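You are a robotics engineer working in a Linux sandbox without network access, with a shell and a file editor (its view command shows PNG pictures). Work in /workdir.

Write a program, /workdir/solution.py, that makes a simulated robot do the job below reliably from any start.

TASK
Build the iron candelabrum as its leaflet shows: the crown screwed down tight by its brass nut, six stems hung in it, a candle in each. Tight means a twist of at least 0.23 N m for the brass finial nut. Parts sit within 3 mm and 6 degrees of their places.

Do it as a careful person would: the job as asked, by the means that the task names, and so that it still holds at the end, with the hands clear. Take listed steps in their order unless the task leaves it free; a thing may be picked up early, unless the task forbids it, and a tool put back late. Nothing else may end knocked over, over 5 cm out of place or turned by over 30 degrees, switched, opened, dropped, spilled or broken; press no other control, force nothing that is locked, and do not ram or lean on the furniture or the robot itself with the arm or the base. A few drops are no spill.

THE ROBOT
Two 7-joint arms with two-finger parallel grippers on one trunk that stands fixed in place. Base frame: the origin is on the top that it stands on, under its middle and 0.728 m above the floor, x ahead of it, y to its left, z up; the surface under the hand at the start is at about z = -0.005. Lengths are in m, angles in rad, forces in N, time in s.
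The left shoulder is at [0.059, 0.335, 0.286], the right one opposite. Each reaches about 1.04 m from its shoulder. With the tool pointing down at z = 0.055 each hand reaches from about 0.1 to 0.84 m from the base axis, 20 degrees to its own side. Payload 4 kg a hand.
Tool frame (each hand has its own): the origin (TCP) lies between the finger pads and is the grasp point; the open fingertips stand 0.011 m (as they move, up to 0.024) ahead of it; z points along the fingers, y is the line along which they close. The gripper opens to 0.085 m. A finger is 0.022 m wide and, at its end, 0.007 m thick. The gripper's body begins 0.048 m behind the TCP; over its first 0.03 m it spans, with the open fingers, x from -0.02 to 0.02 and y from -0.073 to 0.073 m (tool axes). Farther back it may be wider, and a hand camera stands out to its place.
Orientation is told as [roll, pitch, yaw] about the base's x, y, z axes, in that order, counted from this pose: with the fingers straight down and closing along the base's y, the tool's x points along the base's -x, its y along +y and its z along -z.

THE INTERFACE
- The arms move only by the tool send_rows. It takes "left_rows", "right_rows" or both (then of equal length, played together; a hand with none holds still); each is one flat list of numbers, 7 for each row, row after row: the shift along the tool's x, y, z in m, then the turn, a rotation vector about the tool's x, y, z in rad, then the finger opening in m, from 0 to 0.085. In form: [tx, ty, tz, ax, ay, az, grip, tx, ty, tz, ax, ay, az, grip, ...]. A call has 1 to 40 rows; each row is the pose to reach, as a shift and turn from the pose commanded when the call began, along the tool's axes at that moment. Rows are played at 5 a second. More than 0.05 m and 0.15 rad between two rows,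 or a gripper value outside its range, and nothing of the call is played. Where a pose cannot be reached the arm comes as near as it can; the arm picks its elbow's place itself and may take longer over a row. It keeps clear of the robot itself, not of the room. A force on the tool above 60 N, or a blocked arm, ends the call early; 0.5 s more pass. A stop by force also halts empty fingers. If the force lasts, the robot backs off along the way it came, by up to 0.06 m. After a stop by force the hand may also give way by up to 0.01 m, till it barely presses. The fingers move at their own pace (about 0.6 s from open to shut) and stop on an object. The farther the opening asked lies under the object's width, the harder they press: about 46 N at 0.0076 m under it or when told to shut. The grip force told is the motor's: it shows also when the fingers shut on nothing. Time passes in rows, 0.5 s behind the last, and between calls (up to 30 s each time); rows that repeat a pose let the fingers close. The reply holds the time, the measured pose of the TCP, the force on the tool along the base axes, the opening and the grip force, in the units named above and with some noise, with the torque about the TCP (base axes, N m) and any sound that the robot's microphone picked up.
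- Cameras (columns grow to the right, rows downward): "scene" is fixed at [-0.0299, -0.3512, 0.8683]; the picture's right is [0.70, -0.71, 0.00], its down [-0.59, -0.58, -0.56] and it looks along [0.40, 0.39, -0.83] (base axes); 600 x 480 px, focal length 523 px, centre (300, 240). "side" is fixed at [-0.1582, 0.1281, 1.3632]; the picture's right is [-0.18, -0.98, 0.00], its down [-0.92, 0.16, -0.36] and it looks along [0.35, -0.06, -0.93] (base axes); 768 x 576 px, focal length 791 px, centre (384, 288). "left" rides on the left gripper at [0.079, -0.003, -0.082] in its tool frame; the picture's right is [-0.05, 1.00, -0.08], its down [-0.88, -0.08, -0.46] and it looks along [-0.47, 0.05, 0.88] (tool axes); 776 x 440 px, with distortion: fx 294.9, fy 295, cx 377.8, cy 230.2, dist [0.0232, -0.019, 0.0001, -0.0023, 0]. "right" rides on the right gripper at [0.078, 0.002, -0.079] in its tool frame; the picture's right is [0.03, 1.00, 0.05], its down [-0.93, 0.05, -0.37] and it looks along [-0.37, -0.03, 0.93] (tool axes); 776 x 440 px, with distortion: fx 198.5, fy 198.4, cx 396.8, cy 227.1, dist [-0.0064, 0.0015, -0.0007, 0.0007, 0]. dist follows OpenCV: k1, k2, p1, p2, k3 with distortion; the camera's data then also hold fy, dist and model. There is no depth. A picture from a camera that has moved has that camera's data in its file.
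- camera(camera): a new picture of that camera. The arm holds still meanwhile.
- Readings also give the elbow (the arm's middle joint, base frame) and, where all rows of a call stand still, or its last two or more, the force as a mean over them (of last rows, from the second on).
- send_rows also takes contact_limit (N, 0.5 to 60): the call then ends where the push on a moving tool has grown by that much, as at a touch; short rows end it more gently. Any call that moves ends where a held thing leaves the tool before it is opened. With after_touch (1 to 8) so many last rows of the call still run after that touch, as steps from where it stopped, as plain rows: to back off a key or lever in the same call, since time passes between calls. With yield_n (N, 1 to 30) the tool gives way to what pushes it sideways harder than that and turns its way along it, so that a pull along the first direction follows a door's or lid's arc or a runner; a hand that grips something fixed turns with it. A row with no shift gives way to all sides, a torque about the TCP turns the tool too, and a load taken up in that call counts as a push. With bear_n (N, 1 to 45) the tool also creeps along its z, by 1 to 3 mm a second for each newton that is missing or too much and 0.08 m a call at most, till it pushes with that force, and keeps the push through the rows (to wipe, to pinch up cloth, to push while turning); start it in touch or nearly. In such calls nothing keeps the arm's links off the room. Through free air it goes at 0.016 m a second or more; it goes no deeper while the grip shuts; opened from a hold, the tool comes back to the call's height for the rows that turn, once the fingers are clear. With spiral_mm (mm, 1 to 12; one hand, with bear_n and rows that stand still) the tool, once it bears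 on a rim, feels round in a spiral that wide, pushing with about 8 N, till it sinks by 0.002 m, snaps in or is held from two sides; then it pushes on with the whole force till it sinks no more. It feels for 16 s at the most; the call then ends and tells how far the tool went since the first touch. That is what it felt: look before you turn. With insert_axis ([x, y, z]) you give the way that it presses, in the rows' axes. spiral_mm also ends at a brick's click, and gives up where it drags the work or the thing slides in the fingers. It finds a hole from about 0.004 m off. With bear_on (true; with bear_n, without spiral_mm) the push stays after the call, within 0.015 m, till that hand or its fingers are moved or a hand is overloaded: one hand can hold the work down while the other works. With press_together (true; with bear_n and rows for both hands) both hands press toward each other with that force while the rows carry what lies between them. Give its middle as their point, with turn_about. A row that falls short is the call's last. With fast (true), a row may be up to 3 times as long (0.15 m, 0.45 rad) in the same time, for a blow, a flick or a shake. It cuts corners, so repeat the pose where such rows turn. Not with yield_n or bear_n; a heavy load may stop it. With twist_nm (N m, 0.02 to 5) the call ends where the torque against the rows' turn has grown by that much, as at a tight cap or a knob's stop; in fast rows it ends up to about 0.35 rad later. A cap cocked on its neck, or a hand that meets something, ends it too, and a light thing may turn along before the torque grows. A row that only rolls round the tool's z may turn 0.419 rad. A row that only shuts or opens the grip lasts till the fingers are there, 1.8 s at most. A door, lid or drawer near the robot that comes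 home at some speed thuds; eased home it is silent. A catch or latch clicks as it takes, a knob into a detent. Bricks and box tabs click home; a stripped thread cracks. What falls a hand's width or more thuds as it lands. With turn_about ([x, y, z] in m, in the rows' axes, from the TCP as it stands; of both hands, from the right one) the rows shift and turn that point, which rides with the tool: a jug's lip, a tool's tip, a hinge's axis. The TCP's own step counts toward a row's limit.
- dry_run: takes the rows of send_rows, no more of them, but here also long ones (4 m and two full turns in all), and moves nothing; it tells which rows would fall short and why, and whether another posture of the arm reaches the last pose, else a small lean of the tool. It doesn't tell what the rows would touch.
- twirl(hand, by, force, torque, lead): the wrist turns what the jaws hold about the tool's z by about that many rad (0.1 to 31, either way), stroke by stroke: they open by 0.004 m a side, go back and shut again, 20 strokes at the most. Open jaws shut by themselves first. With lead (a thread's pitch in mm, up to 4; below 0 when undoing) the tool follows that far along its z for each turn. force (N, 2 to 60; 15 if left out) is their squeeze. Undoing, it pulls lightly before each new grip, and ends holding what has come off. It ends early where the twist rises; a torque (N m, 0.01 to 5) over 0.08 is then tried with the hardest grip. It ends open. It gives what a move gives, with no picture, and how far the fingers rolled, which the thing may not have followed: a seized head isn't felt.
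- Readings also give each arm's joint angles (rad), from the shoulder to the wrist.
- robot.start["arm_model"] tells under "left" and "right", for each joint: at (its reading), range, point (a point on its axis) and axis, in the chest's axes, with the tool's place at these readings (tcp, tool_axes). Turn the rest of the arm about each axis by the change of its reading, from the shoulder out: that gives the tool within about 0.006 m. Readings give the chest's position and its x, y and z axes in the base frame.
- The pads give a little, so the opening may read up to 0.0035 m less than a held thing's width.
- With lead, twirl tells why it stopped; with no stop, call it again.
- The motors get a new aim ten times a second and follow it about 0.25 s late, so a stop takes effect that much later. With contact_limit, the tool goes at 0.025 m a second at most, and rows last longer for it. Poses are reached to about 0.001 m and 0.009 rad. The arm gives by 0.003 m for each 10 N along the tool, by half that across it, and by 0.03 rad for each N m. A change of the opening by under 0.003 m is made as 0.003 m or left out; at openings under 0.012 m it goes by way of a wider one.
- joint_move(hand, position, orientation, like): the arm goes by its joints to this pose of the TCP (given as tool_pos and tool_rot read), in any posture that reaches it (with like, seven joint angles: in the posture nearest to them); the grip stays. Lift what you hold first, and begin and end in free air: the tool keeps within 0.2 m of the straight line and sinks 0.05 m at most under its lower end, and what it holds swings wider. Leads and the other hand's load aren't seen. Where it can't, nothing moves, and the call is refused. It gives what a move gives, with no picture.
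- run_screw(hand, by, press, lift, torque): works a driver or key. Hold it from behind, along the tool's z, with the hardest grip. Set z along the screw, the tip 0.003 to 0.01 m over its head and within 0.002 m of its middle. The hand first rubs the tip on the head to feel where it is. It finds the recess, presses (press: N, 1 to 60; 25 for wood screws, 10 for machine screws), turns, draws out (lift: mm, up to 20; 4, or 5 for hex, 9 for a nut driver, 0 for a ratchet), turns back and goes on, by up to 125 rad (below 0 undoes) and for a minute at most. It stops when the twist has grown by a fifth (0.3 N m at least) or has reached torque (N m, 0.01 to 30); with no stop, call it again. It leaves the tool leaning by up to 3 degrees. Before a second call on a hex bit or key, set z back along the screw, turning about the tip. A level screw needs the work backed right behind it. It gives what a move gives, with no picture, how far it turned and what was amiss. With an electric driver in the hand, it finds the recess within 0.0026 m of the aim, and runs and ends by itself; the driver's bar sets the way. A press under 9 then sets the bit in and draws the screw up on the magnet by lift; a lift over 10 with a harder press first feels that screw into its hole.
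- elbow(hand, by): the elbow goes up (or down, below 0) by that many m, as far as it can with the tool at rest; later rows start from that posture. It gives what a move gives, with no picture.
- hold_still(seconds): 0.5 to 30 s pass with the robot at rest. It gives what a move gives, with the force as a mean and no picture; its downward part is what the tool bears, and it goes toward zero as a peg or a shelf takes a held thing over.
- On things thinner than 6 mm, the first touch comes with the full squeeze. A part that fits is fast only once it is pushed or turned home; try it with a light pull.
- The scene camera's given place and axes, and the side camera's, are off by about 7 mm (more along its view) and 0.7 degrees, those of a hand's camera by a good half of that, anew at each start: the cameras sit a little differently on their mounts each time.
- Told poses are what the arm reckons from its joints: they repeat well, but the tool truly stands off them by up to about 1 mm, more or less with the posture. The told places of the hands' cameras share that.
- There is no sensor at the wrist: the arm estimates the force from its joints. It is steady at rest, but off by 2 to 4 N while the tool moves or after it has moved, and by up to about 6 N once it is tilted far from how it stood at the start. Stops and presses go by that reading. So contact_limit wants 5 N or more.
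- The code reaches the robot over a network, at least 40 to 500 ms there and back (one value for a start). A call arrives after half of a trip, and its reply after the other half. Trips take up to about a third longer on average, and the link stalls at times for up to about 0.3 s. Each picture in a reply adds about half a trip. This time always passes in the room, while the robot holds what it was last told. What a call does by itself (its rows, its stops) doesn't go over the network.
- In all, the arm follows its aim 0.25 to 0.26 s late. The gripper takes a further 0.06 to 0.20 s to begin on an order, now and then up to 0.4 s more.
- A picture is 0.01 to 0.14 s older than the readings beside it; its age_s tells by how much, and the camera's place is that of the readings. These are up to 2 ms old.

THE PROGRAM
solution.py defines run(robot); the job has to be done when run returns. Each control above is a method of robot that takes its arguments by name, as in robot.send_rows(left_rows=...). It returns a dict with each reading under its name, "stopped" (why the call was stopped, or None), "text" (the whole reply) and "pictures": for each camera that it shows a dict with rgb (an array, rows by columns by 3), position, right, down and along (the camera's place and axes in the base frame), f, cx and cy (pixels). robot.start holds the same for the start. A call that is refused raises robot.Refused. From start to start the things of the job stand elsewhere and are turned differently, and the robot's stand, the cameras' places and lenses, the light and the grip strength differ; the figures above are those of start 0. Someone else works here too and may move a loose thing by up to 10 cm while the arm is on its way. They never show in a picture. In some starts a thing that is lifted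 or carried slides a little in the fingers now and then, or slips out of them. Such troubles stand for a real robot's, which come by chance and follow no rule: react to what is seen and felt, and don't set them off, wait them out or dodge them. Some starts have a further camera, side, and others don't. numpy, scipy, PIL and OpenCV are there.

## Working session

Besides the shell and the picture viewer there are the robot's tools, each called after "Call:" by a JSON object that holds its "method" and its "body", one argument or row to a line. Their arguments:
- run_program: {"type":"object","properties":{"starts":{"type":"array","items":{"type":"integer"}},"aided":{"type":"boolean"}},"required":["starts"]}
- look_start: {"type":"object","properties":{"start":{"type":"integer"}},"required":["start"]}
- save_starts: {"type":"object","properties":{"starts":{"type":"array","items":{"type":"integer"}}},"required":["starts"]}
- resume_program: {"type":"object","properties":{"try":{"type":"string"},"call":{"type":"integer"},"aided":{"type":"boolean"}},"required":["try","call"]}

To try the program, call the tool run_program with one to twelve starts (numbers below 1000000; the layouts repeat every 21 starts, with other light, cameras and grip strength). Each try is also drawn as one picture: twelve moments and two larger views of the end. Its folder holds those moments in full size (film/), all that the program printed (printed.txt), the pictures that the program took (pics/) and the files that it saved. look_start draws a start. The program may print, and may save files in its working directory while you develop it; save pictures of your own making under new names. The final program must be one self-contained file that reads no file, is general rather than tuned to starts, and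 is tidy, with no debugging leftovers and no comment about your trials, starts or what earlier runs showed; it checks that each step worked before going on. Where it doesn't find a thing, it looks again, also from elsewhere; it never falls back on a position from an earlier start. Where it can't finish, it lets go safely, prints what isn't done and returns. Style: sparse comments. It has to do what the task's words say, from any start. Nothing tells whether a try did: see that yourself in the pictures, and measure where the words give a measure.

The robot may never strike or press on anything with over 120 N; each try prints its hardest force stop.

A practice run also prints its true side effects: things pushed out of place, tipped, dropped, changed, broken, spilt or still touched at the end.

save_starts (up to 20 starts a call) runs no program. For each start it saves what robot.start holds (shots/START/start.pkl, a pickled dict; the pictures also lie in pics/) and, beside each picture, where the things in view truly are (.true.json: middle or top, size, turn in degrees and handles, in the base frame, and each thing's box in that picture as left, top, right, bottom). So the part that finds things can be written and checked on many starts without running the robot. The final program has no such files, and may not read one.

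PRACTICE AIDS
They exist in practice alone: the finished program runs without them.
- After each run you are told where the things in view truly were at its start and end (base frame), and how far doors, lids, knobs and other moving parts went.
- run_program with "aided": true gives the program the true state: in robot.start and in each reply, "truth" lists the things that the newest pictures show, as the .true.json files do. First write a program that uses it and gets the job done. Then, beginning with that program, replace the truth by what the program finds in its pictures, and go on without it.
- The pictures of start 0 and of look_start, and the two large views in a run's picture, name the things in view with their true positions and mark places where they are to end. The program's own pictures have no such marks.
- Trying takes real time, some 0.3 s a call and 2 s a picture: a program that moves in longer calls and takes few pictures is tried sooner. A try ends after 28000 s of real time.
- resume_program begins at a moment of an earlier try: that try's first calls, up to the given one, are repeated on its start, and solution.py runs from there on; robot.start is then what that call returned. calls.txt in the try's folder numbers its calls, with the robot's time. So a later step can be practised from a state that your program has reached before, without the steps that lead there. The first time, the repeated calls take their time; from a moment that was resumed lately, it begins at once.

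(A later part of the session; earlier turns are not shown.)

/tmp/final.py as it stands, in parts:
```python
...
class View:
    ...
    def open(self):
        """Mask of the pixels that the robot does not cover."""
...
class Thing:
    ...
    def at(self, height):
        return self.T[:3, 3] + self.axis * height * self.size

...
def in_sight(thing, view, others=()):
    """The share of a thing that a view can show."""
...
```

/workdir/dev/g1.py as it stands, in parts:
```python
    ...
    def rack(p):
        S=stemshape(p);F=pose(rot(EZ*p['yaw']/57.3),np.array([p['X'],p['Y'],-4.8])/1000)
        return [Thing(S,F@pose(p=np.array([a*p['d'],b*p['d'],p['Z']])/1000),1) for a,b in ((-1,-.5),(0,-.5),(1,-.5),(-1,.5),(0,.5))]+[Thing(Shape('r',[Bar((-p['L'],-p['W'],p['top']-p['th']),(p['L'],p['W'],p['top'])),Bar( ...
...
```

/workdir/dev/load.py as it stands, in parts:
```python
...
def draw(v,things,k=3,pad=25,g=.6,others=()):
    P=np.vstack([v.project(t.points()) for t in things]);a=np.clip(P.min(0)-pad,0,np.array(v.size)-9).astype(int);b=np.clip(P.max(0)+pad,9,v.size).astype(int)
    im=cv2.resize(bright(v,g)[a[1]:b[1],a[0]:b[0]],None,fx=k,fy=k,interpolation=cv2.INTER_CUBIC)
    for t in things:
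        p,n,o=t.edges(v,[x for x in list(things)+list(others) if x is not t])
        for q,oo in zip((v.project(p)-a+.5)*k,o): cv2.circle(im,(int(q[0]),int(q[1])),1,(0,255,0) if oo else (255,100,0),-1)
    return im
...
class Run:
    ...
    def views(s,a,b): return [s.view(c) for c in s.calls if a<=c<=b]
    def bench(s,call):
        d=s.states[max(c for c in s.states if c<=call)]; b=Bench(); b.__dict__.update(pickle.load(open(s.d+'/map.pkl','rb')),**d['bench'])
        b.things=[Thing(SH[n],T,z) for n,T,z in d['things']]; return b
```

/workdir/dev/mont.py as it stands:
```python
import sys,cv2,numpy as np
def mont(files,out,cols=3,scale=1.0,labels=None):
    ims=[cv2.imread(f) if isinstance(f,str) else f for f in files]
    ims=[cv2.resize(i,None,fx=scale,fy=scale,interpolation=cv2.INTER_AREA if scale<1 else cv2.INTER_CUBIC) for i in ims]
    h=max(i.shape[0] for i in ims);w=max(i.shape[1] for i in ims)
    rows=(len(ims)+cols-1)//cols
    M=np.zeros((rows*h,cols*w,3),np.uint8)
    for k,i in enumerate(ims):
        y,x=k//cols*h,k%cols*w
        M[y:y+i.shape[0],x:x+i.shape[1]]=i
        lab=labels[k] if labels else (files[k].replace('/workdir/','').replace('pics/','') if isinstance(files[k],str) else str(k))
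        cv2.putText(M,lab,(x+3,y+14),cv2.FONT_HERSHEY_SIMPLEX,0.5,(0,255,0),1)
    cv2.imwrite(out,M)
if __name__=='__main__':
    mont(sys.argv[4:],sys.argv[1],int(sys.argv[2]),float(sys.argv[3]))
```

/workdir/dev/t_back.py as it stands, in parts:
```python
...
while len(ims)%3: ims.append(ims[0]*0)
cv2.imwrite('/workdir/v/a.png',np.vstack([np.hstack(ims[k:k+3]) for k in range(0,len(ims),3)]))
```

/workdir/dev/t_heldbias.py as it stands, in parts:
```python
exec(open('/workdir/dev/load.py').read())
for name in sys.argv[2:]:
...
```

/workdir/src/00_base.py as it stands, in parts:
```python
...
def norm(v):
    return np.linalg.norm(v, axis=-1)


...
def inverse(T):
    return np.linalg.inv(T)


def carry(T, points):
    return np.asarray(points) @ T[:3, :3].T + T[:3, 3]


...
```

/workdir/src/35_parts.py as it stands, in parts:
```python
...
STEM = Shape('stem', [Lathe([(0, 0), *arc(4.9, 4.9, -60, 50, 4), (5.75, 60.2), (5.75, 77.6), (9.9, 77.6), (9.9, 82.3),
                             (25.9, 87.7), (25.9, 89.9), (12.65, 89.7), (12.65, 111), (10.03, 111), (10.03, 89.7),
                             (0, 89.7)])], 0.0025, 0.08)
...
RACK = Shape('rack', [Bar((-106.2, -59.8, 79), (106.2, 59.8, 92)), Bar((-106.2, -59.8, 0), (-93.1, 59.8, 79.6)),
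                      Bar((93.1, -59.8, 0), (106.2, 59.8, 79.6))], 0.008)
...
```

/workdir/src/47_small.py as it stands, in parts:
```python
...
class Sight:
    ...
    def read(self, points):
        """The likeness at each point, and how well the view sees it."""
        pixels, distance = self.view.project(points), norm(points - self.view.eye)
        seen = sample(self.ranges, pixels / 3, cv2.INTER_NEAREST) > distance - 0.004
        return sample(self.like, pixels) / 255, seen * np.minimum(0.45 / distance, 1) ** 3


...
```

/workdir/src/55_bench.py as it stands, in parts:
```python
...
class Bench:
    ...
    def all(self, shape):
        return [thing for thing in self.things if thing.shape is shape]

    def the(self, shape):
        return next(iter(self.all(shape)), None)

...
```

```bash
cd /workdir && cat dev/load.py dev/mock.py; cat src/47_small.py
```

```text
import sys,json,glob,os,pickle,time
import numpy as np,cv2
np.set_printoptions(precision=4,suppress=True,linewidth=200)
sys.path.insert(0,'/workdir/dev')
from mont import mont
for _f in sorted(glob.glob('/workdir/src/*.py')): exec(compile(open(_f).read(),_f,'exec'))
def pics(d): return [f for f in sorted(glob.glob(d+'/pics/*.png'),key=lambda f:int(f.split('/')[-1].split('_')[0])) if '/000_' not in f]
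def bright(v,g=.7): return (255*(v.rgb[:,:,::-1]/255.)**g).astype(np.uint8).copy()
def survey(s,cal=True):
    d=[x for x in sorted(glob.glob(f'/workdir/runs/*_start{s}')) if os.path.exists(x+'/raw.pkl')][-1]
    raw=pickle.load(open(d+'/raw.pkl','rb'));M={'left':Mount(),'right':Mount()};V=[];T=[]
    for f,(h,p,args,tr) in zip(pics(d),raw):
        V.append(View(dict(p,rgb=cv2.imread(f)[:,:,::-1]),M[h],*args));V[-1].name=h
        for t in tr or []:
            if not any(t['name']==o['name'] and norm(np.subtract(t['centre'],o['centre']))<.005 for o in T): T.append(t)
    if not cal: return V,T
    if not os.path.exists(d+'/cal.pkl'):
        calibrate(V);pickle.dump(({h:m.fix for h,m in M.items()},0,0),open(d+'/cal.pkl','wb'))
    fx,S,P=pickle.load(open(d+'/cal.pkl','rb'))
    for h in M: M[h].fix=fx[h]
    for v in V: v.refresh()
    if not os.path.exists(d+'/pts.pkl'): pickle.dump(surfaces([Depth(a,b) for a,b in stereo_pairs(V)]),open(d+'/pts.pkl','wb'))
    C=pickle.load(open(d+'/pts.pkl','rb'))
    return V,T,table_height(C),C
ALL=[10,4,7,17,12,22,15,6,19,14]
def scene(s):
    V,T,tz,C=survey(s);d=[x for x in sorted(glob.glob(f'/workdir/runs/*_start{s}')) if os.path.exists(x+'/raw.pkl')][-1]
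    if not os.path.exists(d+'/big.pkl'):
        F=find_big(FOOT,V,*AREA,tz,np.arange(.88,1.13,.03));B=[F]+[find_big(k,V,*AREA,tz,[F.size]) for k in(CROWN,RACK,STRIP)]
        pickle.dump([(b.T,b.size,b.match) for b in B],open(d+'/big.pkl','wb'))
    return V,T,tz,C,[Thing(k,*x) for k,x in zip((FOOT,CROWN,RACK,STRIP),pickle.load(open(d+'/big.pkl','rb')))]
def draw(v,things,k=3,pad=25,g=.6,others=()):
    P=np.vstack([v.project(t.points()) for t in things]);a=np.clip(P.min(0)-pad,0,np.array(v.size)-9).astype(int);b=np.clip(P.max(0)+pad,9,v.size).astype(int)
    im=cv2.resize(bright(v,g)[a[1]:b[1],a[0]:b[0]],None,fx=k,fy=k,interpolation=cv2.INTER_CUBIC)
    for t in things:
        p,n,o=t.edges(v,[x for x in list(things)+list(others) if x is not t])
        for q,oo in zip((v.project(p)-a+.5)*k,o): cv2.circle(im,(int(q[0]),int(q[1])),1,(0,255,0) if oo else (255,100,0),-1)
    return im
SH={k.name:k for k in COUNTS}
class Run:
    def __init__(s,name):
        s.d='/workdir/runs/'+name; s.states,s.raw=pickle.load(open(s.d+'/states.pkl','rb'))[:2]; s.files=pics(s.d)
        s.M={h:Mount() for h in('left','right')}
        if s.states:
            for h,a in zip(s.M,s.states[min(s.states)]['arms']): s.M[h].__dict__.update(a[0])
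        s.files=s.files[len(s.files)-len(s.raw):]; s.calls=[r[0] for r in s.raw]
    def view(s,call):
        k=s.calls.index(call); v=View.__new__(View); v.__dict__.update(s.raw[k][1]); v.name=v.mount; v.mount=s.M[v.mount]
        v.rgb=np.ascontiguousarray(cv2.imread(s.files[k])[:,:,::-1]); v.refresh(); v.truth=s.raw[k][2] if len(s.raw[k])>2 else None; v.call=call; return v
    def views(s,a,b): return [s.view(c) for c in s.calls if a<=c<=b]
    def bench(s,call):
        d=s.states[max(c for c in s.states if c<=call)]; b=Bench(); b.__dict__.update(pickle.load(open(s.d+'/map.pkl','rb')),**d['bench'])
        b.things=[Thing(SH[n],T,z) for n,T,z in d['things']]; return b
"""mock.py runfolder [call]: plays the planner against a perfect robot (no vision)."""
import sys,os,pickle,re,time
sys.path.insert(0,'/workdir'); os.chdir('/tmp')
import numpy as np, solution as S
from solution import *
folder='/workdir/runs/'+sys.argv[1]; start=int(re.search(r'start(\d+)',folder).group(1))
st=pickle.load(open(folder+'/states.pkl','rb'))[0]; call=int(sys.argv[2]) if len(sys.argv)>2 else min(st)
class R:
    class Refused(Exception): pass
    def __init__(s):
        s.start=pickle.load(open('/workdir/shots/0/start.pkl','rb')); s.t=0; s.r=dict(s.start)
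    def out(s,a,q,stopped=None):
        T=a.chain.forward(q)[0]
        s.r.update({a.name+'_tool_pos':T[:3,3],a.name+'_tool_rot':as_angles(T),a.name+'_joint angles':q,'stopped':stopped,'text':''}); return dict(s.r)
    def joint_move(s,hand,position,orientation,like):
        a=B.arms[hand=='right']; s.t+=abs(a.q-like).max()/.33+1; return s.out(a,np.array(like))
    def camera(s,camera):
        a=B.arms[camera=='right']; T=a.T@a.lens
        return dict(pictures={camera:dict(s.start['pictures'][camera],position=T[:3,3],right=T[:3,0],down=T[:3,1],along=T[:3,2])})
    def twirl(s,hand,**k):
        a=B.arms[hand=='right']; s.t+=240; s.r[hand+'_gripper_width']=.045; return s.out(a,a.chain.solve(shifted(a.T,-EZ*.009),a.q),'the twist at the wrist rose to the torque asked for')
    def send_rows(s,left_rows=None,right_rows=None,**k):
        a=B.arms[left_rows is None]; rows=np.reshape(left_rows or right_rows,(-1,7)); q=a.q; s.t+=len(rows)*.2+.8
        assert len(rows)<=40; d=np.diff(np.vstack([np.zeros(7),rows]),axis=0); assert norm(d[:,:3]).max()<=.05 and norm(d[:,3:6]).max()<=(.419 if abs(d[:,:5]).max()<1e-6 else .15),d
        if k.get('contact_limit') in (5,6): rows[:,:3]*=1-(.006 if k['contact_limit']==6 else .008)/norm(rows[-1,:3])
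        for r in rows:
            q2=a.chain.solve(a.T@pose(rot(r[3:6]),r[:3]),q)
            if q2 is None or a.chain.margin(q2).min()<0: print('   !!! row unreachable'); break
            q=q2
        g=rows[-1,6]; w=a.width if a.load else B.visit.grip.width if B.visit else 0
        s.r[a.name+'_gripper_width']=max(g,w)
        return s.out(a,q,'touch' if k.get('contact_limit') in (5,6) else None)
SMOKE=os.environ.get('SMOKE'); r=R(); B=Builder(S._Robot(r) if SMOKE else r); d=S._restore(B,folder,call)
for a,x in zip(B.arms,d['arms']): r.r[a.name+'_gripper_width']=a.empty_width+.002 if a.load else a.grip; a.read(r.out(a,x[6]))
if SMOKE:
    f0=S.fit
    def f(g,*a,**k): f0(g,*a,**k); return Thing(g.shape,g.T,g.size,.7)
    S.fit=f; c0=Fitter.check_load; n=[0]
    def c(s,a):
        n[0]+=1
        if n[0]==3: raise Askew('test')
        if n[0]==7: raise Trouble('test')
        return c0(s,a)
    Fitter.check_load=c
else: S.in_sight=lambda *a:1; Explorer.snap=lambda *a:None; Surveyor.confirm=lambda *a,**k:True; Fitter.see_load=lambda s,a:(None,False); Surveyor.review=lambda s,*a,**k:print(' REVIEW')
Fitter.is_down=lambda *a:True
if os.environ.get('PRE'): exec(os.environ['PRE'])
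B.work(); print('UNDONE',B.undone(),'t%.0f cpu%.0f'%(r.t,time.process_time()))
# ---------------------------------------------------------------- finding the small things

def tones(colours):
    """Brightness, redness and yellowness on a log scale."""
    return np.log(colours + 6) @ np.array([[1 / 3, 1, 0], [1 / 3, -1, 1], [1 / 3, 0, -1]], np.float32)


def tone_of(things, views):
    colours = []
    for thing, view in itertools.product(things, views):
        pixels = view.project(thing.points()[thing.shape.points[:, 2] > thing.shape.showing][::7])
        colours.append(sample(view.rgb, pixels[view.sees(pixels)]))
    return np.median(tones(np.vstack(colours).astype(np.float32)), axis=0)


# Each material's tone beside that of iron, how its hue goes with its brightness, and its spread.
MATERIALS = {STEM: ((-0.2, 0.04, 0.11), (0, -0.08, -0.11), (0.45, 0.06, 0.15)),
             NUT: ((0.35, 0.22, 1.0), (0, -0.19, -0.66), (0.45, 0.055, 0.24)),
             CANDLE: ((1.1, 0.06, 0.17), (0, -0.14, -0.21), (0.42, 0.04, 0.08))}


def likeness(shape, view):
    """How likely each pixel shows this shape's material rather than anything else in the view."""
    offset, slope, spread = np.array(MATERIALS[shape], np.float32)
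    tone = tones(view.smooth()) - view.mount.iron - offset
    cells = np.clip((tone - tone[..., :1] * slope) / spread * 3 + 15.5, 0, 30).astype(np.int32) @ (31 ** 2, 31, 1)
    common = ndimage.gaussian_filter(np.bincount(cells[view.open > 0], minlength=31 ** 3).reshape(31, 31, 31) / cells.size, 1)
    wanted = np.exp(-0.5 * np.sum(((np.indices(common.shape) - 15) / 3) ** 2, axis=0))
    like = (wanted / (wanted + wanted.sum() * common * (0.05 if shape is CANDLE else 1) + 0.01)).ravel()[cells]
    if shape is CANDLE:
        # Wax may have the colour of the table, but shows as a bright ridge.
        width = 2 * int(0.012 * view.f[0] / view.eye[2]) + 3
        disc = cv2.getStructuringElement(cv2.MORPH_ELLIPSE, (width, width))
        ridge = cv2.morphologyEx(cv2.blur(tone[..., 0], (3, 3)), cv2.MORPH_TOPHAT, disc)
        like *= np.clip(ridge / 0.15 - 0.3, 0, 1)
    return (255 * like).astype(np.uint8)


class Sight:
    """Where one view shows the material of a shape, apart from the things that are known."""

    def __init__(self, shape, view, things):
        self.view, self.like = view, likeness(shape, view)
        alike = (FOOT, CROWN, STEM) if shape is STEM else (shape,)
        ranges = np.full((view.size[1] // 3 + 1, view.size[0] // 3 + 1), 9, np.float32)
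        for thing in things:
            points = thing.points()
            cells = (view.project(points) / 3 + 0.5).astype(int)
            inside = ((cells >= 0) & (cells < ranges.shape[::-1])).all(axis=1)
            np.minimum.at(ranges, tuple(cells[inside, ::-1].T), norm(points[inside] - view.eye) * (thing.shape not in alike))
        self.ranges = (cv2.morphologyEx(ranges, cv2.MORPH_OPEN, np.ones((3, 3)))
                       * cv2.resize(view.open, ranges.shape[::-1], interpolation=cv2.INTER_NEAREST))

    def read(self, points):
        """The likeness at each point, and how well the view sees it."""
        pixels, distance = self.view.project(points), norm(points - self.view.eye)
        seen = sample(self.ranges, pixels / 3, cv2.INTER_NEAREST) > distance - 0.004
        return sample(self.like, pixels) / 255, seen * np.minimum(0.45 / distance, 1) ** 3


def lumps(sights, grid, count):
    """The places at which the views agree on a small lump of their material."""
    volume = np.zeros(grid.points.shape[:3], np.float32)
    for level in range(volume.shape[2]):
        points = grid.points[:, :, level].reshape(-1, 3)
        alive, yes, weights = np.arange(len(points)), np.zeros(len(points)), np.ones(len(points))
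        for sight in sights[::-1]:
            like, weight = sight.read(points[alive])
            yes[alive] += weight * like
            weights[alive] += weight
            alive = alive[weights[alive] < 3.5 + 7 * yes[alive]]
        volume[:, :, level] = (yes / weights).reshape(volume.shape[:2])
    score = ndimage.gaussian_filter(volume, 0.8) ** 2 - ndimage.uniform_filter(volume, (17, 17, 3))
    return [grid.points[at] for at in peaks(score, 7, count)]


def flanks(*spots):
    return [((0.3 * r, h), (r + 4, h)) for r, h in spots]


# Pairs of spots just inside and just outside each shape's outline, as (radius, height) in mm, and the height of its bulk.
PROBES = {STEM: (flanks(*[(5, h) for h in range(5, 66, 12)], (26, 88), (26, 89), (13, 107))
                 + [((0, 5), (0, -8)), ((4, 104), (4, 122))], 0.094),
          NUT: (flanks((15, 6), (15, 15), (9, 30)) + [((4, 6), (4, -10)), ((0, 36), (0, 50))], 0.015),
          CANDLE: (flanks(*[(8, h) for h in range(8, 80, 17)]) + 2 * [((2, 10), (2, -8)), ((2, 80), (2, 97))], 0.043)}


def is_possible(thing, things, table):
    """Whether the thing rests on something and is not one of the known things."""
    points = thing.points()
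    middle, lowest = points.mean(axis=0), points[:, 2].min() - table
    if lowest < -0.005 or any(other.shape is thing.shape and norm(other.points().mean(axis=0) - middle) < 0.014 for other in things):
        return False
    return lowest < 0.005 or any(spatial.cKDTree(other.points()).query(points, distance_upper_bound=0.006)[0].min() < 1
                                 for other in neighbours(thing, things))


def best_fit(guesses, views, free, things, worth=lambda thing: thing.match):
    views = best_views(guesses[0], views, things)
    best = max((fit(guess, views, free, things, guess.T[:3, :3], thin=2) for guess in guesses), key=worth)
    return fit(best, views, free / 3, things, best.T[:3, :3])


class Search:
    """Looks for things of one shape, in any pose, beside those that the bench knows."""

    def __init__(self, shape, views, bench, rng):
        self.shape, self.views, self.bench, self.rng = shape, views, bench, rng
        self.sights = [Sight(shape, view, bench.things) for view in views]
        pairs, self.bulk = PROBES[shape]
        self.pairs, self.profile = ((spots - (0, self.bulk)) * bench.size for spots in (np.array(pairs) / 1000, shape.solids[0].profile))

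    def scores(self, sights, centres, axes):
        """How well the outline at each pose parts the material from the rest."""
        radii, heights = self.pairs.T[..., None]
        total, weights = 0, 0.5 * len(self.pairs)
        for sight in sights:
            aside = unit(np.cross(axes, centres - sight.view.eye))[:, None, None] * radii
            like, weight = sight.read(centres[:, None, None] + axes[:, None, None] * heights + np.stack([aside, -aside]))
            like, weight = np.where(weight > 0, like, 0.5).mean(axis=0), weight[:, :, 0].min(axis=0)
            total, weights = total + np.sum(weight * (1.5 * like[:, 0] - 0.5 - like[:, 1]), 1), weights + weight.sum(axis=1)
        return total / weights

    def guesses(self, sights, seed):
        """Poses for a thing at a seed. The search starts mostly from those whose lower end rests on the table."""
        rng, table, bulk = self.rng, self.bench.table, self.bulk * self.bench.size
        rise = np.clip((seed[2] - table - 0.008 + rng.normal(0, 0.006, (1000, 1))) / bulk, -0.998, 0.998)
        axes = np.vstack([rise * EZ + np.sqrt(1 - rise ** 2) * heading(rng.uniform(0, 2 * np.pi, 1000)), unit(rng.normal(size=(500, 3)))])
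        centres = seed
        for shift, lean in ((0.006, 0.02), (0.006, 0.1), (0.004, 0.08), (0.002, 0.04)):
            noise = rng.normal(size=(3, *axes.shape))
            centres, axes = centres + shift * (noise[0] + 2 * axes * noise[1, :, :1] * (self.shape is CANDLE)), unit(axes + lean * noise[2])
            hover = centres[:, 2] - table + (axes[:, 2:] * self.profile[:, 1] - norm(axes[:, None, :2]) * self.profile[:, 0]).min(axis=1)
            centres[:, 2] -= hover * (hover < 0.004)
            scores = self.scores(sights, centres, axes) - 0.08 * (hover >= 0.004)
            best = []
            while len(best) < 6 and scores.max() > -1:
                best.append(scores.argmax())
                scores[axes @ axes[best[-1]] > 0.9] = -1
            centres, axes = np.repeat(centres[best], 60, axis=0), np.repeat(axes[best], 60, axis=0)
        poses = list(zip(centres[::60], axes[::60]))
        if self.shape is CANDLE:
            poses = [(centre, way * axis) for centre, axis in poses[:3] for way in (1, -1)]
        guesses = [Thing(self.shape, along_axis(axis, centre - axis * bulk), self.bench.size) for centre, axis in poses]
        if self.shape is STEM and seed[2] > table + 0.07:
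            hanging = guesses[0].moved(pose(p=seed - EZ * bulk))
            guesses.append(fit(hanging, [sight.view for sight in sights], slack(0.008, 0.006), self.bench.things, searches=3, thin=2))
        return guesses

    def finds(self, low, high, count=10):
        """The best fit at each place that shows the material, likeliest place first."""
        bench = self.bench
        for seed in lumps(self.sights, Grid((*low[:2], bench.table + 0.006), (*high[:2], bench.table + 0.19), 0.006), count):
            sights = sorted(self.sights, key=lambda sight: -sight.read(seed + 0.02 * BALL_SKIN)[1].mean() / norm(seed - sight.view.eye))[:7]

            def worth(thing):
                colour = self.scores(sights, thing.at(self.bulk)[None], thing.axis[None])[0]
                return (thing.match + COLOUR_SAYS[self.shape] * (colour - 0.55)) * is_possible(thing, bench.things, bench.table)

            thing = best_fit(self.guesses(sights, seed), self.views, slack(0.003, 0.004, 0.09), bench.things, worth)
            thing.match = worth(thing)
            yield thing


# How much the colour counts beside the edges.
COLOUR_SAYS = {STEM: 0, NUT: 0.6, CANDLE: 0.6}


def in_places(places, views, things):
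    """The best fit at each of these holes or seats."""
    for place in places:
        others = things + [other for other in places if other is not place]
        if place.shape is CROWN:
            guesses = [place.moved(place.T @ pose(rot(EZ * yaw))) for yaw in np.arange(6) * np.pi / 18]
            yield best_fit(guesses, views, slack(0.0012, 0.001, 0, 0.06), others)
        elif place.shape is NUT:
            yield best_fit([place.moved(shifted(place.T, EZ * up)) for up in (0, -0.005, -0.009)], views, slack(0.0012, 0.002), others)
        else:
            yield fit(place, best_views(place, views, others), slack(0.0012, 0.0008, 0.02), others)


def leaning(holes, views, things):
    axes = unit([EZ + slope * heading(2 * np.pi * k / n) for slope, n in ((0.17, 6), (0.36, 12)) for k in range(n)])
    for hole in holes:
        guesses = [hole.moved(along_axis(axis, hole.at(0.0155) - 0.012 * axis)) for axis in axes]
        yield best_fit(guesses, views, slack(0.0025, 0.002, 0.06), things)
```

```bash
cd /workdir && ls shots | tr '\n' ' '; ls shots/0 shots/0/pics; python - <<'E'
import json
d=json.load(open('/workdir/shots/17/pics/000_scene.true.json'))
print(json.dumps(d)[:900])
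E
ls dev
```

```text
0 10 11 12 13 14 15 16 17 18 19 2 20 21 22 23 24 25 26 3 30 4 43 5 51 6 7 8 shots/0:
pics
start.pkl

shots/0/pics:
000_left.json
000_left.png
000_left.true.json
000_right.json
000_right.png
000_right.true.json
000_scene.json
000_scene.png
000_scene.true.json
000_side.json
000_side.png
000_side.true.json
{"time_s": 0.0, "things": [{"name": "candelabrum foot", "centre": [0.468, 0.014, 0.071], "size": [0.145, 0.145, 0.146], "yaw": 161.0, "tilt": 0, "foot_top_z": [-0.002, 0.144], "box": [222, 214, 282, 282]}, {"name": "iron crown ring", "centre": [0.407, 0.33, 0.011], "size": [0.243, 0.213, 0.027], "yaw": -94.0, "tilt": 0, "foot_top_z": [-0.002, 0.025], "box": [210, 323, 328, 445]}, {"name": "iron candle stem", "centre": [0.431, -0.112, 0.068], "size": [0.052, 0.052, 0.111], "yaw": -94.0, "tilt": 0, "foot_top_z": [0.013, 0.124], "box": [258, 182, 279, 199]}, {"name": "thin dinner candle", "centre": [0.304, -0.061, 0.049], "size": [0.019, 0.019, 0.091], "yaw": -94.0, "tilt": 0, "foot_top_z": [0.004, 0.095], "box": [316, 206, 325, 233]}, {"name": "iron candle stem", "centre": [0.335, -0.193, 0.028], "size": [0.052, 0.052, 0.111], "yaw": -128.0, "tilt": 61, "foot_top_z": [-0.03, 0.086], "box":
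b0.py
b1.py
base0.py
brief.sh
cache
cal4.pkl
d1.py
d2.py
d3.py
d4.py
d5.py
d6.py
d7.py
drop_candles.py
e1.py
e2.py
e3.py
e4.py
e5.py
e6.py
e7.py
ed.py
exp_base.py
fake.py
g0.py
g1.py
gt.py
load.py
log.py
m1.py
mk.sh
mock.py
mont.py
odd.sh
p1.py
pre_drop.py
s1.py
s2.py
s3.py
s4.py
s5.py
s6.py
show.py
smoke.sh
t1.py
t2.py
t3.py
t4.py
t_a.py
t_back.py
t_drop.sh
t_end.py
t_heldbias.py
t_map.py
t_moved.py
t_tall.py
t_yaw.py
truth.py
```

```bash
cd /workdir && cat > dev/t_x.py <<'E'
exec(open('/workdir/dev/load.py').read())
ims=[]
for name,call,p in (('031_start1004',470,(.41,-.268,0)),('031_start1007',654,(.4776,-.0624,0))):
    r=Run(name); b=r.bench(call); t=min(b.all(STEM),key=lambda t:norm(t.at(0)-p)); rack=b.the(RACK)
    print(name,'in rack frame',carry(inverse(rack.T),np.array([t.at(0),t.at(.089),t.at(.111)])),b.size)
    V=r.views(0,call); V=sorted(V,key=lambda v:-in_sight(t,v,b.things)/norm(v.eye-t.at(.05)))[:4]
    for v in V:
        im=draw(v,[t],k=3,pad=50,others=b.things); im=cv2.resize(im,(380,int(380*im.shape[0]/im.shape[1]))); cv2.putText(im,str(v.call),(5,20),0,.6,(0,0,255),2); ims.append(im)
mont(ims,'/workdir/v/a.png',4)
E
cat dev/mont.py; python dev/t_x.py
```

```text
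import sys,cv2,numpy as np
def mont(files,out,cols=3,scale=1.0,labels=None):
    ims=[cv2.imread(f) if isinstance(f,str) else f for f in files]
    ims=[cv2.resize(i,None,fx=scale,fy=scale,interpolation=cv2.INTER_AREA if scale<1 else cv2.INTER_CUBIC) for i in ims]
    h=max(i.shape[0] for i in ims);w=max(i.shape[1] for i in ims)
    rows=(len(ims)+cols-1)//cols
    M=np.zeros((rows*h,cols*w,3),np.uint8)
    for k,i in enumerate(ims):
        y,x=k//cols*h,k%cols*w
        M[y:y+i.shape[0],x:x+i.shape[1]]=i
        lab=labels[k] if labels else (files[k].replace('/workdir/','').replace('pics/','') if isinstance(files[k],str) else str(k))
        cv2.putText(M,lab,(x+3,y+14),cv2.FONT_HERSHEY_SIMPLEX,0.5,(0,255,0),1)
    cv2.imwrite(out,M)
if __name__=='__main__':
    mont(sys.argv[4:],sys.argv[1],int(sys.argv[2]),float(sys.argv[3]))
031_start1004 in rack frame [[-0.0852  0.0115  0.0032]
 [-0.0056  0.0172  0.0228]
 [ 0.0141  0.0186  0.0276]] 0.9237123932758469
031_start1007 in rack frame [[ 0.1265 -0.1051  0.0042]
 [ 0.0376 -0.0918  0.0253]
 [ 0.0156 -0.0885  0.0305]] 1.0375290382280988
```

View /workdir/v/a.png

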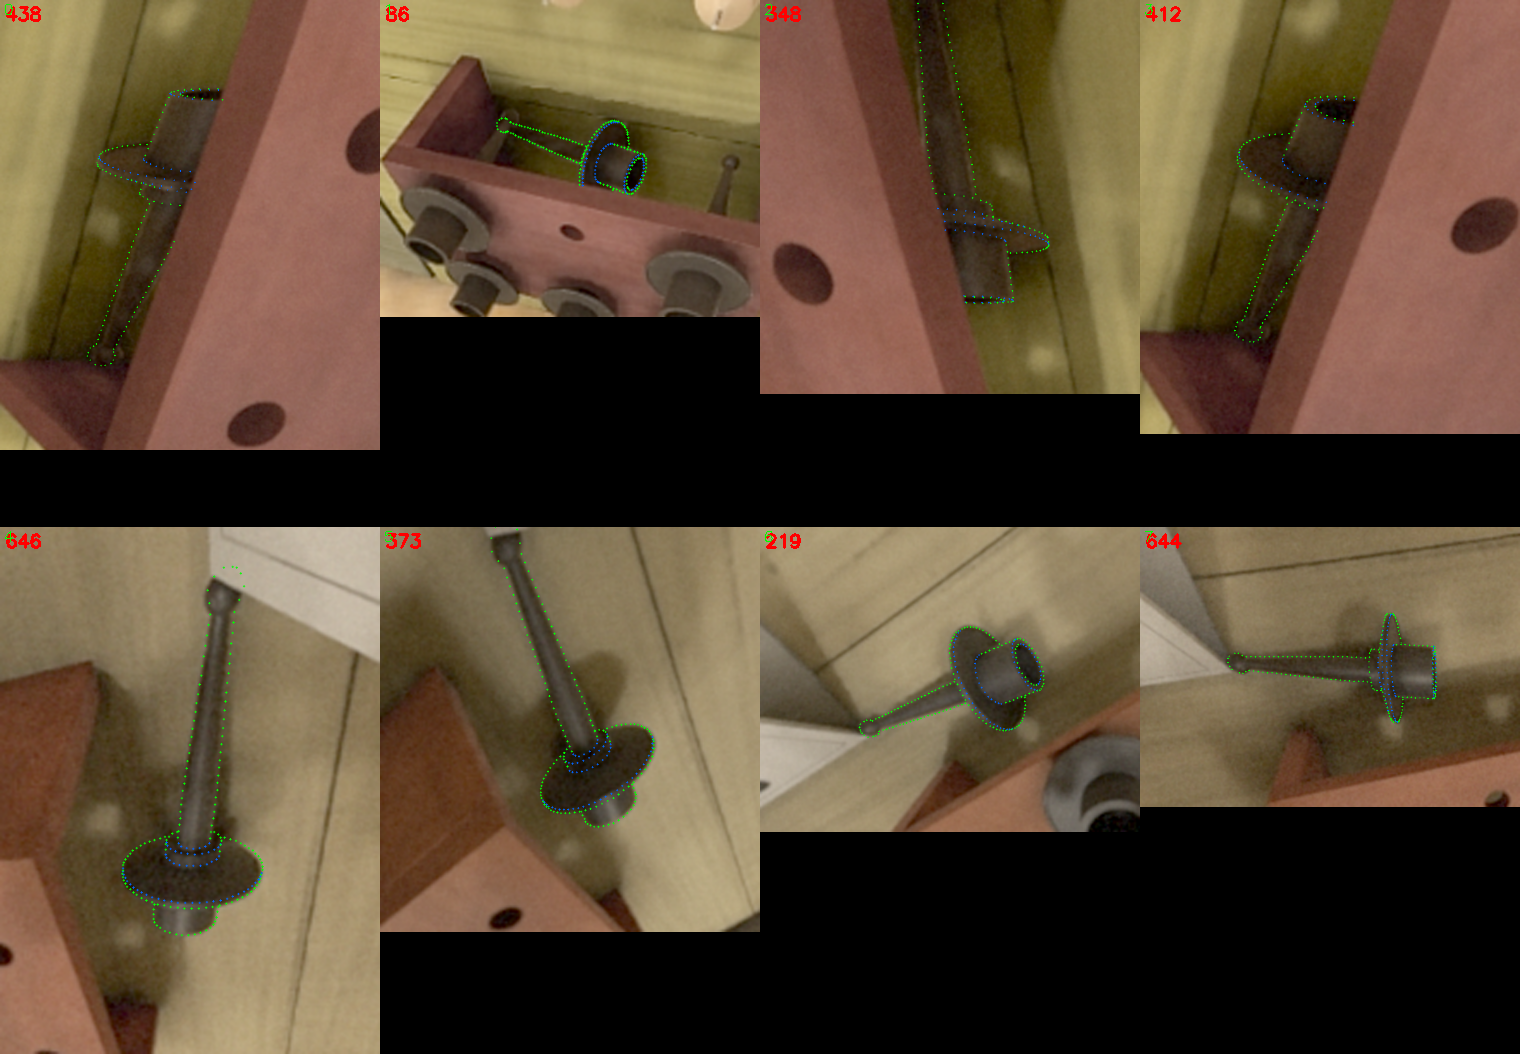

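Call:
{"method": "save_starts", "body": {
  "starts": [101,122,143,164,185,206,104,125,146,167,188,209]
}}

```text
shots/101: start.pkl, pics/000_scene.true.json, pics/000_right.true.json, pics/000_left.true.json, pics/000_side.true.json
shots/122: start.pkl, pics/000_scene.true.json, pics/000_right.true.json, pics/000_left.true.json, pics/000_side.true.json
shots/143: start.pkl, pics/000_scene.true.json, pics/000_right.true.json, pics/000_left.true.json, pics/000_side.true.json
shots/164: start.pkl, pics/000_scene.true.json, pics/000_right.true.json, pics/000_left.true.json, pics/000_side.true.json
shots/185: start.pkl, pics/000_scene.true.json, pics/000_right.true.json, pics/000_left.true.json, pics/000_side.true.json
shots/206: start.pkl, pics/000_scene.true.json, pics/000_right.true.json, pics/000_left.true.json, pics/000_side.true.json
shots/104: start.pkl, pics/000_scene.true.json, pics/000_right.true.json, pics/000_left.true.json, pics/000_side.true.json
shots/125: start.pkl, pics/000_scene.true.json, pics/000_right.true.json, pics/000_left.true.json, pics/000_side.true.json
shots/146: start.pkl, pics/000_scene.true.json, pics/000_right.true.json, pics/000_left.true.json, pics/000_side.true.json
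start 167: the simulator could not run this start; take another
shots/188: start.pkl, pics/000_scene.true.json, pics/000_right.true.json, pics/000_left.true.json, pics/000_side.true.json
start 209: the simulator could not run this start; take another
```

```bash
cd /workdir && cat > dev/t_ly.py <<'E'
import json,glob,os,sys,numpy as np
def things(s):
    T=[]
    for f in glob.glob(f'/workdir/shots/{s}/pics/*.true.json'):
        for t in json.load(open(f))['things']:
            if not any(t['name']==o['name'] and np.linalg.norm(np.subtract(t['centre'],o['centre']))<.004 for o in T): T.append(t)
    return T
S=[int(x) for x in sys.argv[1:]] or sorted(map(int,os.listdir('/workdir/shots')),key=lambda s:(s%21,s))
for s in S:
    T=things(s); st=[t for t in T if 'stem' in t['name']]; c=[t for t in T if 'dinner' in t['name']]
    k=st[0]['size'][2]/.111; up=[t for t in c if t['tilt']<20]
    a=np.radians(np.median([t['yaw'] for t in up])); u=np.array([np.cos(a),np.sin(a)]); w=np.array([-u[1],u[0]])
    P=np.array([t['centre'][:2] for t in up]); o=(P[(P@u).argmax()]+P[(P@u).argmin()])/2
    f=lambda t:'(%d,%d,z%d,t%d)'%(*(1000*np.array([(t['centre'][:2]-o)@u,(t['centre'][:2]-o)@w])/k+(-11,-166)),1000*t['centre'][2],t['tilt'])
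    print(s%21,s,'n%d/%d'%(len(st),len(c)),'stems',*[f(t) for t in st if t['tilt']>10],'| candles',*[f(t) for t in c if t['tilt']>10])
E
python dev/t_ly.py
```

```text
0 0 n6/6 stems (37,124,z12,t76) | candles
0 21 n6/6 stems (52,112,z13,t76) | candles
1 22 n6/6 stems (59,107,z14,t76) | candles
1 43 n6/6 stems (78,125,z14,t76) | candles
2 2 n6/6 stems | candles
2 23 n6/6 stems | candles
3 3 n6/6 stems (-97,89,z7,t76) (-12,179,z7,t76) | candles
3 24 n6/6 stems (-76,100,z7,t76) (-3,104,z7,t76) | candles
4 4 n6/6 stems (-66,172,z13,t76) (89,95,z13,t76) | candles
4 25 n6/6 stems (-86,154,z14,t76) (33,139,z14,t76) | candles
5 5 n6/6 stems (-86,138,z16,t76) (-5,147,z16,t76) (83,73,z16,t76) | candles
5 26 n6/6 stems (-82,142,z16,t76) (-4,148,z16,t76) (74,84,z16,t76) | candles
6 6 n6/6 stems (-41,115,z10,t76) | candles
7 7 n6/6 stems (-17,138,z11,t76) | candles
8 8 n6/6 stems | candles
9 30 n6/6 stems (-66,141,z10,t76) (24,124,z10,t76) | candles
9 51 n6/6 stems (-56,99,z10,t76) (-6,115,z10,t76) | candles
10 10 n6/6 stems (60,-115,z12,t76) (-71,102,z12,t76) | candles
11 11 n6/6 stems (-98,135,z18,t76) (81,139,z18,t76) | candles
12 12 n6/6 stems (72,-107,z23,t61) (-85,123,z11,t76) | candles (51,-176,z47,t23)
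13 13 n6/6 stems (41,124,z15,t76) | candles
14 14 n6/6 stems (-39,115,z9,t76) (30,188,z9,t76) | candles
15 15 n6/6 stems (81,-115,z19,t61) (-91,109,z8,t76) (-20,108,z8,t76) (73,86,z8,t76) | candles (51,-169,z42,t16) (113,-170,z41,t14)
16 16 n6/6 stems (14,118,z15,t76) | candles
17 17 n6/6 stems (-2,-126,z28,t61) | candles (37,-206,z22,t115)
17 101 n6/6 stems (14,-12,z14,t76) | candles
17 122 n6/6 stems (7,-132,z50,t21) | candles (14,-173,z51,t12)
17 143 n6/6 stems (-5,-62,z15,t76) | candles (18,-171,z50,t13)
17 164 n6/6 stems (28,-99,z14,t76) | candles
17 185 n6/6 stems (3,-124,z28,t61) | candles (-41,-173,z50,t15) (19,-172,z50,t15)
17 206 n6/6 stems (16,-45,z14,t76) | candles
18 18 n6/6 stems (-16,111,z12,t76) (59,100,z12,t76) | candles
19 19 n6/6 stems (-102,-112,z9,t76) (26,88,z9,t76) | candles
20 20 n6/6 stems (-67,80,z18,t76) (94,117,z18,t76) | candles
20 104 n6/6 stems (-84,92,z17,t76) (63,160,z17,t76) | candles
20 125 n6/6 stems (-89,61,z18,t76) (74,116,z18,t76) | candles
20 146 n6/6 stems (-87,94,z17,t76) (65,156,z17,t76) | candles
20 188 n6/6 stems (-80,92,z17,t76) (67,147,z17,t76) | candles
```

```bash
cd /workdir && cat src/15_hand.py src/70_plan.py && sed -n 1,75p src/60_arm.py
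```

```text
# ---------------------------------------------------------------- shape of the robot

def fingertip(opening):
    """How far the fingertips stand ahead of the TCP."""
    return np.sqrt(0.0575 ** 2 - (opening / 2 - 0.0057) ** 2) - 0.033


def knuckle(opening):
    drive = 0.8 * (1 - opening / WIDE) - 0.13
    return 0.0306 + 0.0318 * np.cos(drive), -0.0835 + 0.0318 * np.sin(drive)


def finger_blocks(opening):
    """The links of both fingers, each as the eight corners of a block in the tool frame."""
    w, tip, (ky, kz) = opening / 2, fingertip(opening), knuckle(opening)
    outlines = [
        (0.011, [(w, tip), (w + 0.0075, tip), (w, tip - 0.038), (w + 0.0075, tip - 0.038)]),
        (0.008, [(w + 0.006, tip - 0.005), (w + 0.009, tip - 0.005), (w + 0.006, tip - 0.036), (w + 0.017, tip - 0.036)]),
        (0.014, [(w + 0.002, tip - 0.037), (w + 0.018, tip - 0.035), (w + 0.002, tip - 0.052), (w + 0.032, tip - 0.048)]),
        (0.0198, [(w + 0.001, tip - 0.038), (w + 0.014, tip - 0.041), (0.006, -0.074), (0.022, -0.081)]),
        (0.0198, [(w + 0.018, tip - 0.046), (w + 0.032, tip - 0.045), (ky - 0.008, kz), (ky + 0.008, kz)])]
    return [np.array([(sx * x, sy * y, z) for sx in (-1, 1) for y, z in corners])
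            for x, corners in outlines for sy in (-1, 1)]


def block(low, high):
    return np.array([(x, y, z) for x in (low[0], high[0]) for z in (low[2], high[2]) for y in (low[1], high[1])])


def skin(corners, step):
    """Points on the faces of an eight-cornered block."""
    c = corners.reshape(2, 2, 2, 3)
    weights = []
    for k in range(3):
        t = np.linspace(0, 1, int(np.ceil(norm(np.diff(c, axis=k)).max() / step)) + 1)
        weights.append(np.stack([1 - t, t], 1))
    grid = np.einsum('ia,jb,kc,abcd->ijkd', *weights, c)
    outer = np.ones(grid.shape[:3], bool)
    outer[1:-1, 1:-1, 1:-1] = False
    return grid[outer]


PALM = block((-0.03, -0.04, -0.095), (0.03, 0.04, -0.064))


def beads(a, b, radius):
    """Balls (x, y, z, radius) that fill a rod."""
    centres = np.linspace(a, b, int(np.ceil(norm(np.subtract(b, a)) / min(1.2 * radius, 0.03))) + 1)
    return np.c_[centres, np.full(len(centres), radius)]


def placed(T, balls):
    centres = balls[..., :3] @ np.swapaxes(T[..., :3, :3], -1, -2) + T[..., None, :3, 3]
    return np.concatenate([centres, np.broadcast_to(balls[..., 3:], centres.shape[:-1] + (1,))], -1)


@functools.lru_cache(64)
def hand_balls(opening):
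    w, tip = opening / 2, fingertip(opening)
    half = [beads((x, w + 0.004, tip - 0.004), (x, w + 0.004, tip - 0.032), 0.004) for x in (-0.007, 0, 0.007)]
    half += [[(x, w + y, tip, 0) for x in (-0.011, 0.011) for y in (0, 0.007)],
             beads((0, w + 0.007, tip - 0.018), (0, w + 0.010, tip - 0.034), 0.007)]
    for x in (-0.01, 0.01):
        half += [beads((x, w + 0.010, tip - 0.044), (x, 0.014, -0.078), 0.0105),
                 beads((x, w + 0.022, tip - 0.050), (x, *knuckle(opening)), 0.0105)]
    half = np.vstack(half + [[(0, 0.016, -0.092, 0.03)]])
    return np.vstack([half, half * (1, -1, 1, 1), beads((0, 0, -0.12), (0, 0, -0.31), 0.047), CAMERA_BALLS])


CAMERA_BALLS = np.array([(0.083, 0, -0.096, 0.025), (0.055, 0, -0.11, 0.022),
                         (0.058, 0.025, -0.158, 0.025), (0.058, -0.025, -0.158, 0.025)])
MAST_BALLS = np.vstack([beads((0, 0, 0), (0, 0, 0.08), 0.05), beads((0.055, 0, 0.105), (-0.09, 0, 0.115), 0.038),
                        beads((-0.02, 0, 0.15), (-0.166, 0, 0.736), 0.025), beads((-0.166, 0, 0.736), (-0.18, 0, 0.93), 0.05),
                        beads((-0.1, -0.07, 0.83), (-0.1, 0.07, 0.83), 0.065)])
BALL_SKIN = unit([v for v in itertools.product((-1, 0, 1), repeat=3) if any(v)])


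def arm_balls(places):
    """Balls along the upper arm (the first eight) and the forearm, from the places of the joints."""
    shares = np.linspace(0.38, 1, 8)[:, None], np.linspace(0.125, 1, 8)[:, None]
    centres = np.concatenate([places[..., None, j, :] * (1 - s) + places[..., None, j + 2, :] * s
                              for j, s in zip((1, 3), shares)], -2)
    radii = np.array([0.05] * 5 + [0.065] * 4 + [0.05] * 7)[:, None]
    return np.concatenate([centres, np.broadcast_to(radii, centres.shape[:-1] + (1,))], -1)


# ---------------------------------------------------------------- reaching

class Reach:
    """Where one arm can go while the other stays as it is, or rests."""

    def __init__(self, arm, bench, body, without=()):
        self.arm, self.bench = arm, bench
        clouds = [(bench.solid(without), 0)] + [(body[body[:, 3] == r, :3], r) for r in np.unique(body[:, 3])]
        self.obstacles = Obstacles(clouds, [(bench.wall[0], bench.wall[1] - 0.01)] if bench.wall else [], bench.table)
        self.room = self.obstacles.room

    def postures(self, T):
        """The postures for a tool pose in which the arm is clear, and how awkward each is."""
        chain = self.arm.chain
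        q = chain.postures(T)
        if not len(q):
            return q, np.zeros(0)
        _, places, axes = chain.forward(q)
        links, margin = arm_balls(places), chain.margin(q)
        gap = np.minimum(self.room(links), self_gap(placed(T, hand_balls(WIDE)), links))
        cost = (30 * (Obstacles.AMPLE - gap) + 12 * np.sum(np.maximum(0.45 - margin, 0) ** 2, 1) + 1.5 * abs(axes[:, 3, 2])
                + 8 * np.sum(np.maximum(0.6 - abs(q[:, [3, 5]]), 0) ** 2, 1) + 0.4 * abs(q[:, 2]) + 0.15 * abs(q[:, 4])
                + self.bench.hazard(links))
        good = (gap > 0) & (margin.min(axis=1) > 0.08)
        return q[good], cost[good]

    def through(self, tools):
        """First and last postures with which the arm can run straight through these tool poses, and their costs."""
        first, cost = self.postures(tools[0])
        last = first
        for T in tools[1:]:
            following, more = self.postures(T) if len(first) else (first, cost)
            if not len(following):
                return following, following, more
            steps = abs(last[:, None] - following).max(axis=2)
            good, nearest = steps.min(axis=1) < 0.75, steps.argmin(axis=1)
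            first, last, cost = first[good], following[nearest[good]], np.maximum(cost, more[nearest])[good]
        return first, last, cost


def travel_cost(a, b):
    step = abs(a - b)
    return 0.25 * step.max(axis=-1) + 0.2 * step @ JOINT_REACH


def lean(T):
    return np.arccos(np.clip(-T[..., 2, 2], -1, 1))


# ---------------------------------------------------------------- the arms

class Trouble(Exception):
    """A step did not go as it should."""


class NoWay(Trouble):
    """A move could not be planned; nothing has changed."""


class Askew(Trouble):
    """The part in the hand may not sit as believed."""


class Arm:
    def __init__(self, robot, name):
        start = robot.start
        self.robot, self.name, self.side = robot, name, 1 if name == 'left' else -1
        self.chain = Chain(start['arm_model'][name], pose(np.array(start['chest axes']).T, start['chest position']))
        shoulder = self.chain.shoulder
        self.column = np.vstack([beads(shoulder * (1, 1, 0), shoulder - EZ * 0.09, 0.05), beads(shoulder - EZ * 0.05, shoulder, 0.065)])
        self.load, self.empty_width = None, 0
        self.way_out = []
        self.read(start)
        self.grip = min(self.width, WIDE)
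        self.mount = Mount()
        self.lens = inverse(self.T) @ View(start['pictures'][name], self.mount).told

    def read(self, reply):
        self.T = from_readings(reply[self.name + '_tool_pos'], reply[self.name + '_tool_rot'])
        self.q, self.force = (np.array(reply[self.name + key], float) for key in ('_joint angles', '_ft_force'))
        self.width = reply[self.name + '_gripper_width']
        self.reply = reply
        if self.load and (self.width < self.empty_width or 'left the tool' in (reply.get('stopped') or '')):
            name, self.load = self.load.shape.name, None
            raise Trouble(f'the {name} slipped out of the {self.name} hand')
        return reply.get('stopped')

    @property
    def held(self):
        return self.load.moved(self.T @ self.load.T)

    def hold(self, thing):
        self.load = thing.moved(inverse(self.T) @ thing.T)
        self.empty_width = self.grip + min(0.4 * (self.width - self.grip), 0.002)

    def hand(self):
        return hand_with(self.width, self.load)

    def links(self):
        return arm_balls(self.chain.forward(self.q)[1])

    def rows(self, poses):
        steps = inverse(self.T) @ np.array(poses)
        rows = np.c_[steps[:, :3, 3], rotvec(steps[:, :3, :3]), np.full(len(steps), self.grip)]
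        return {self.name + '_rows': rows.ravel().tolist()}

    def line(self, T, pace=0.03, rest=1, **options):
        """Moves the tool straight to T, by pace metres a row. Returns why it was stopped, or None."""
        distance, angle = apart(self.T, T)
        count = min(int(max(distance / pace, angle / 0.12)) + 1, 40 - rest)
        poses = [between(self.T, T, (k + 1) / count) for k in range(count)] + [T] * rest
        return self.read(self.robot.send_rows(**self.rows(poses), **options))

    def glide(self, T, pace=0.03, within=0.005, **options):
        """Moves straight to T through free air."""
        for _ in range(3):
            stopped = self.line(T, pace, **options)
            off = apart(self.T, T)[0]
            if stopped or off > 0.012:
                raise Trouble(f'the {self.name} hand did not get through: {stopped or "out of reach"}')
            if off < within:
                return

    def fingers(self, opening, rest=1):
```

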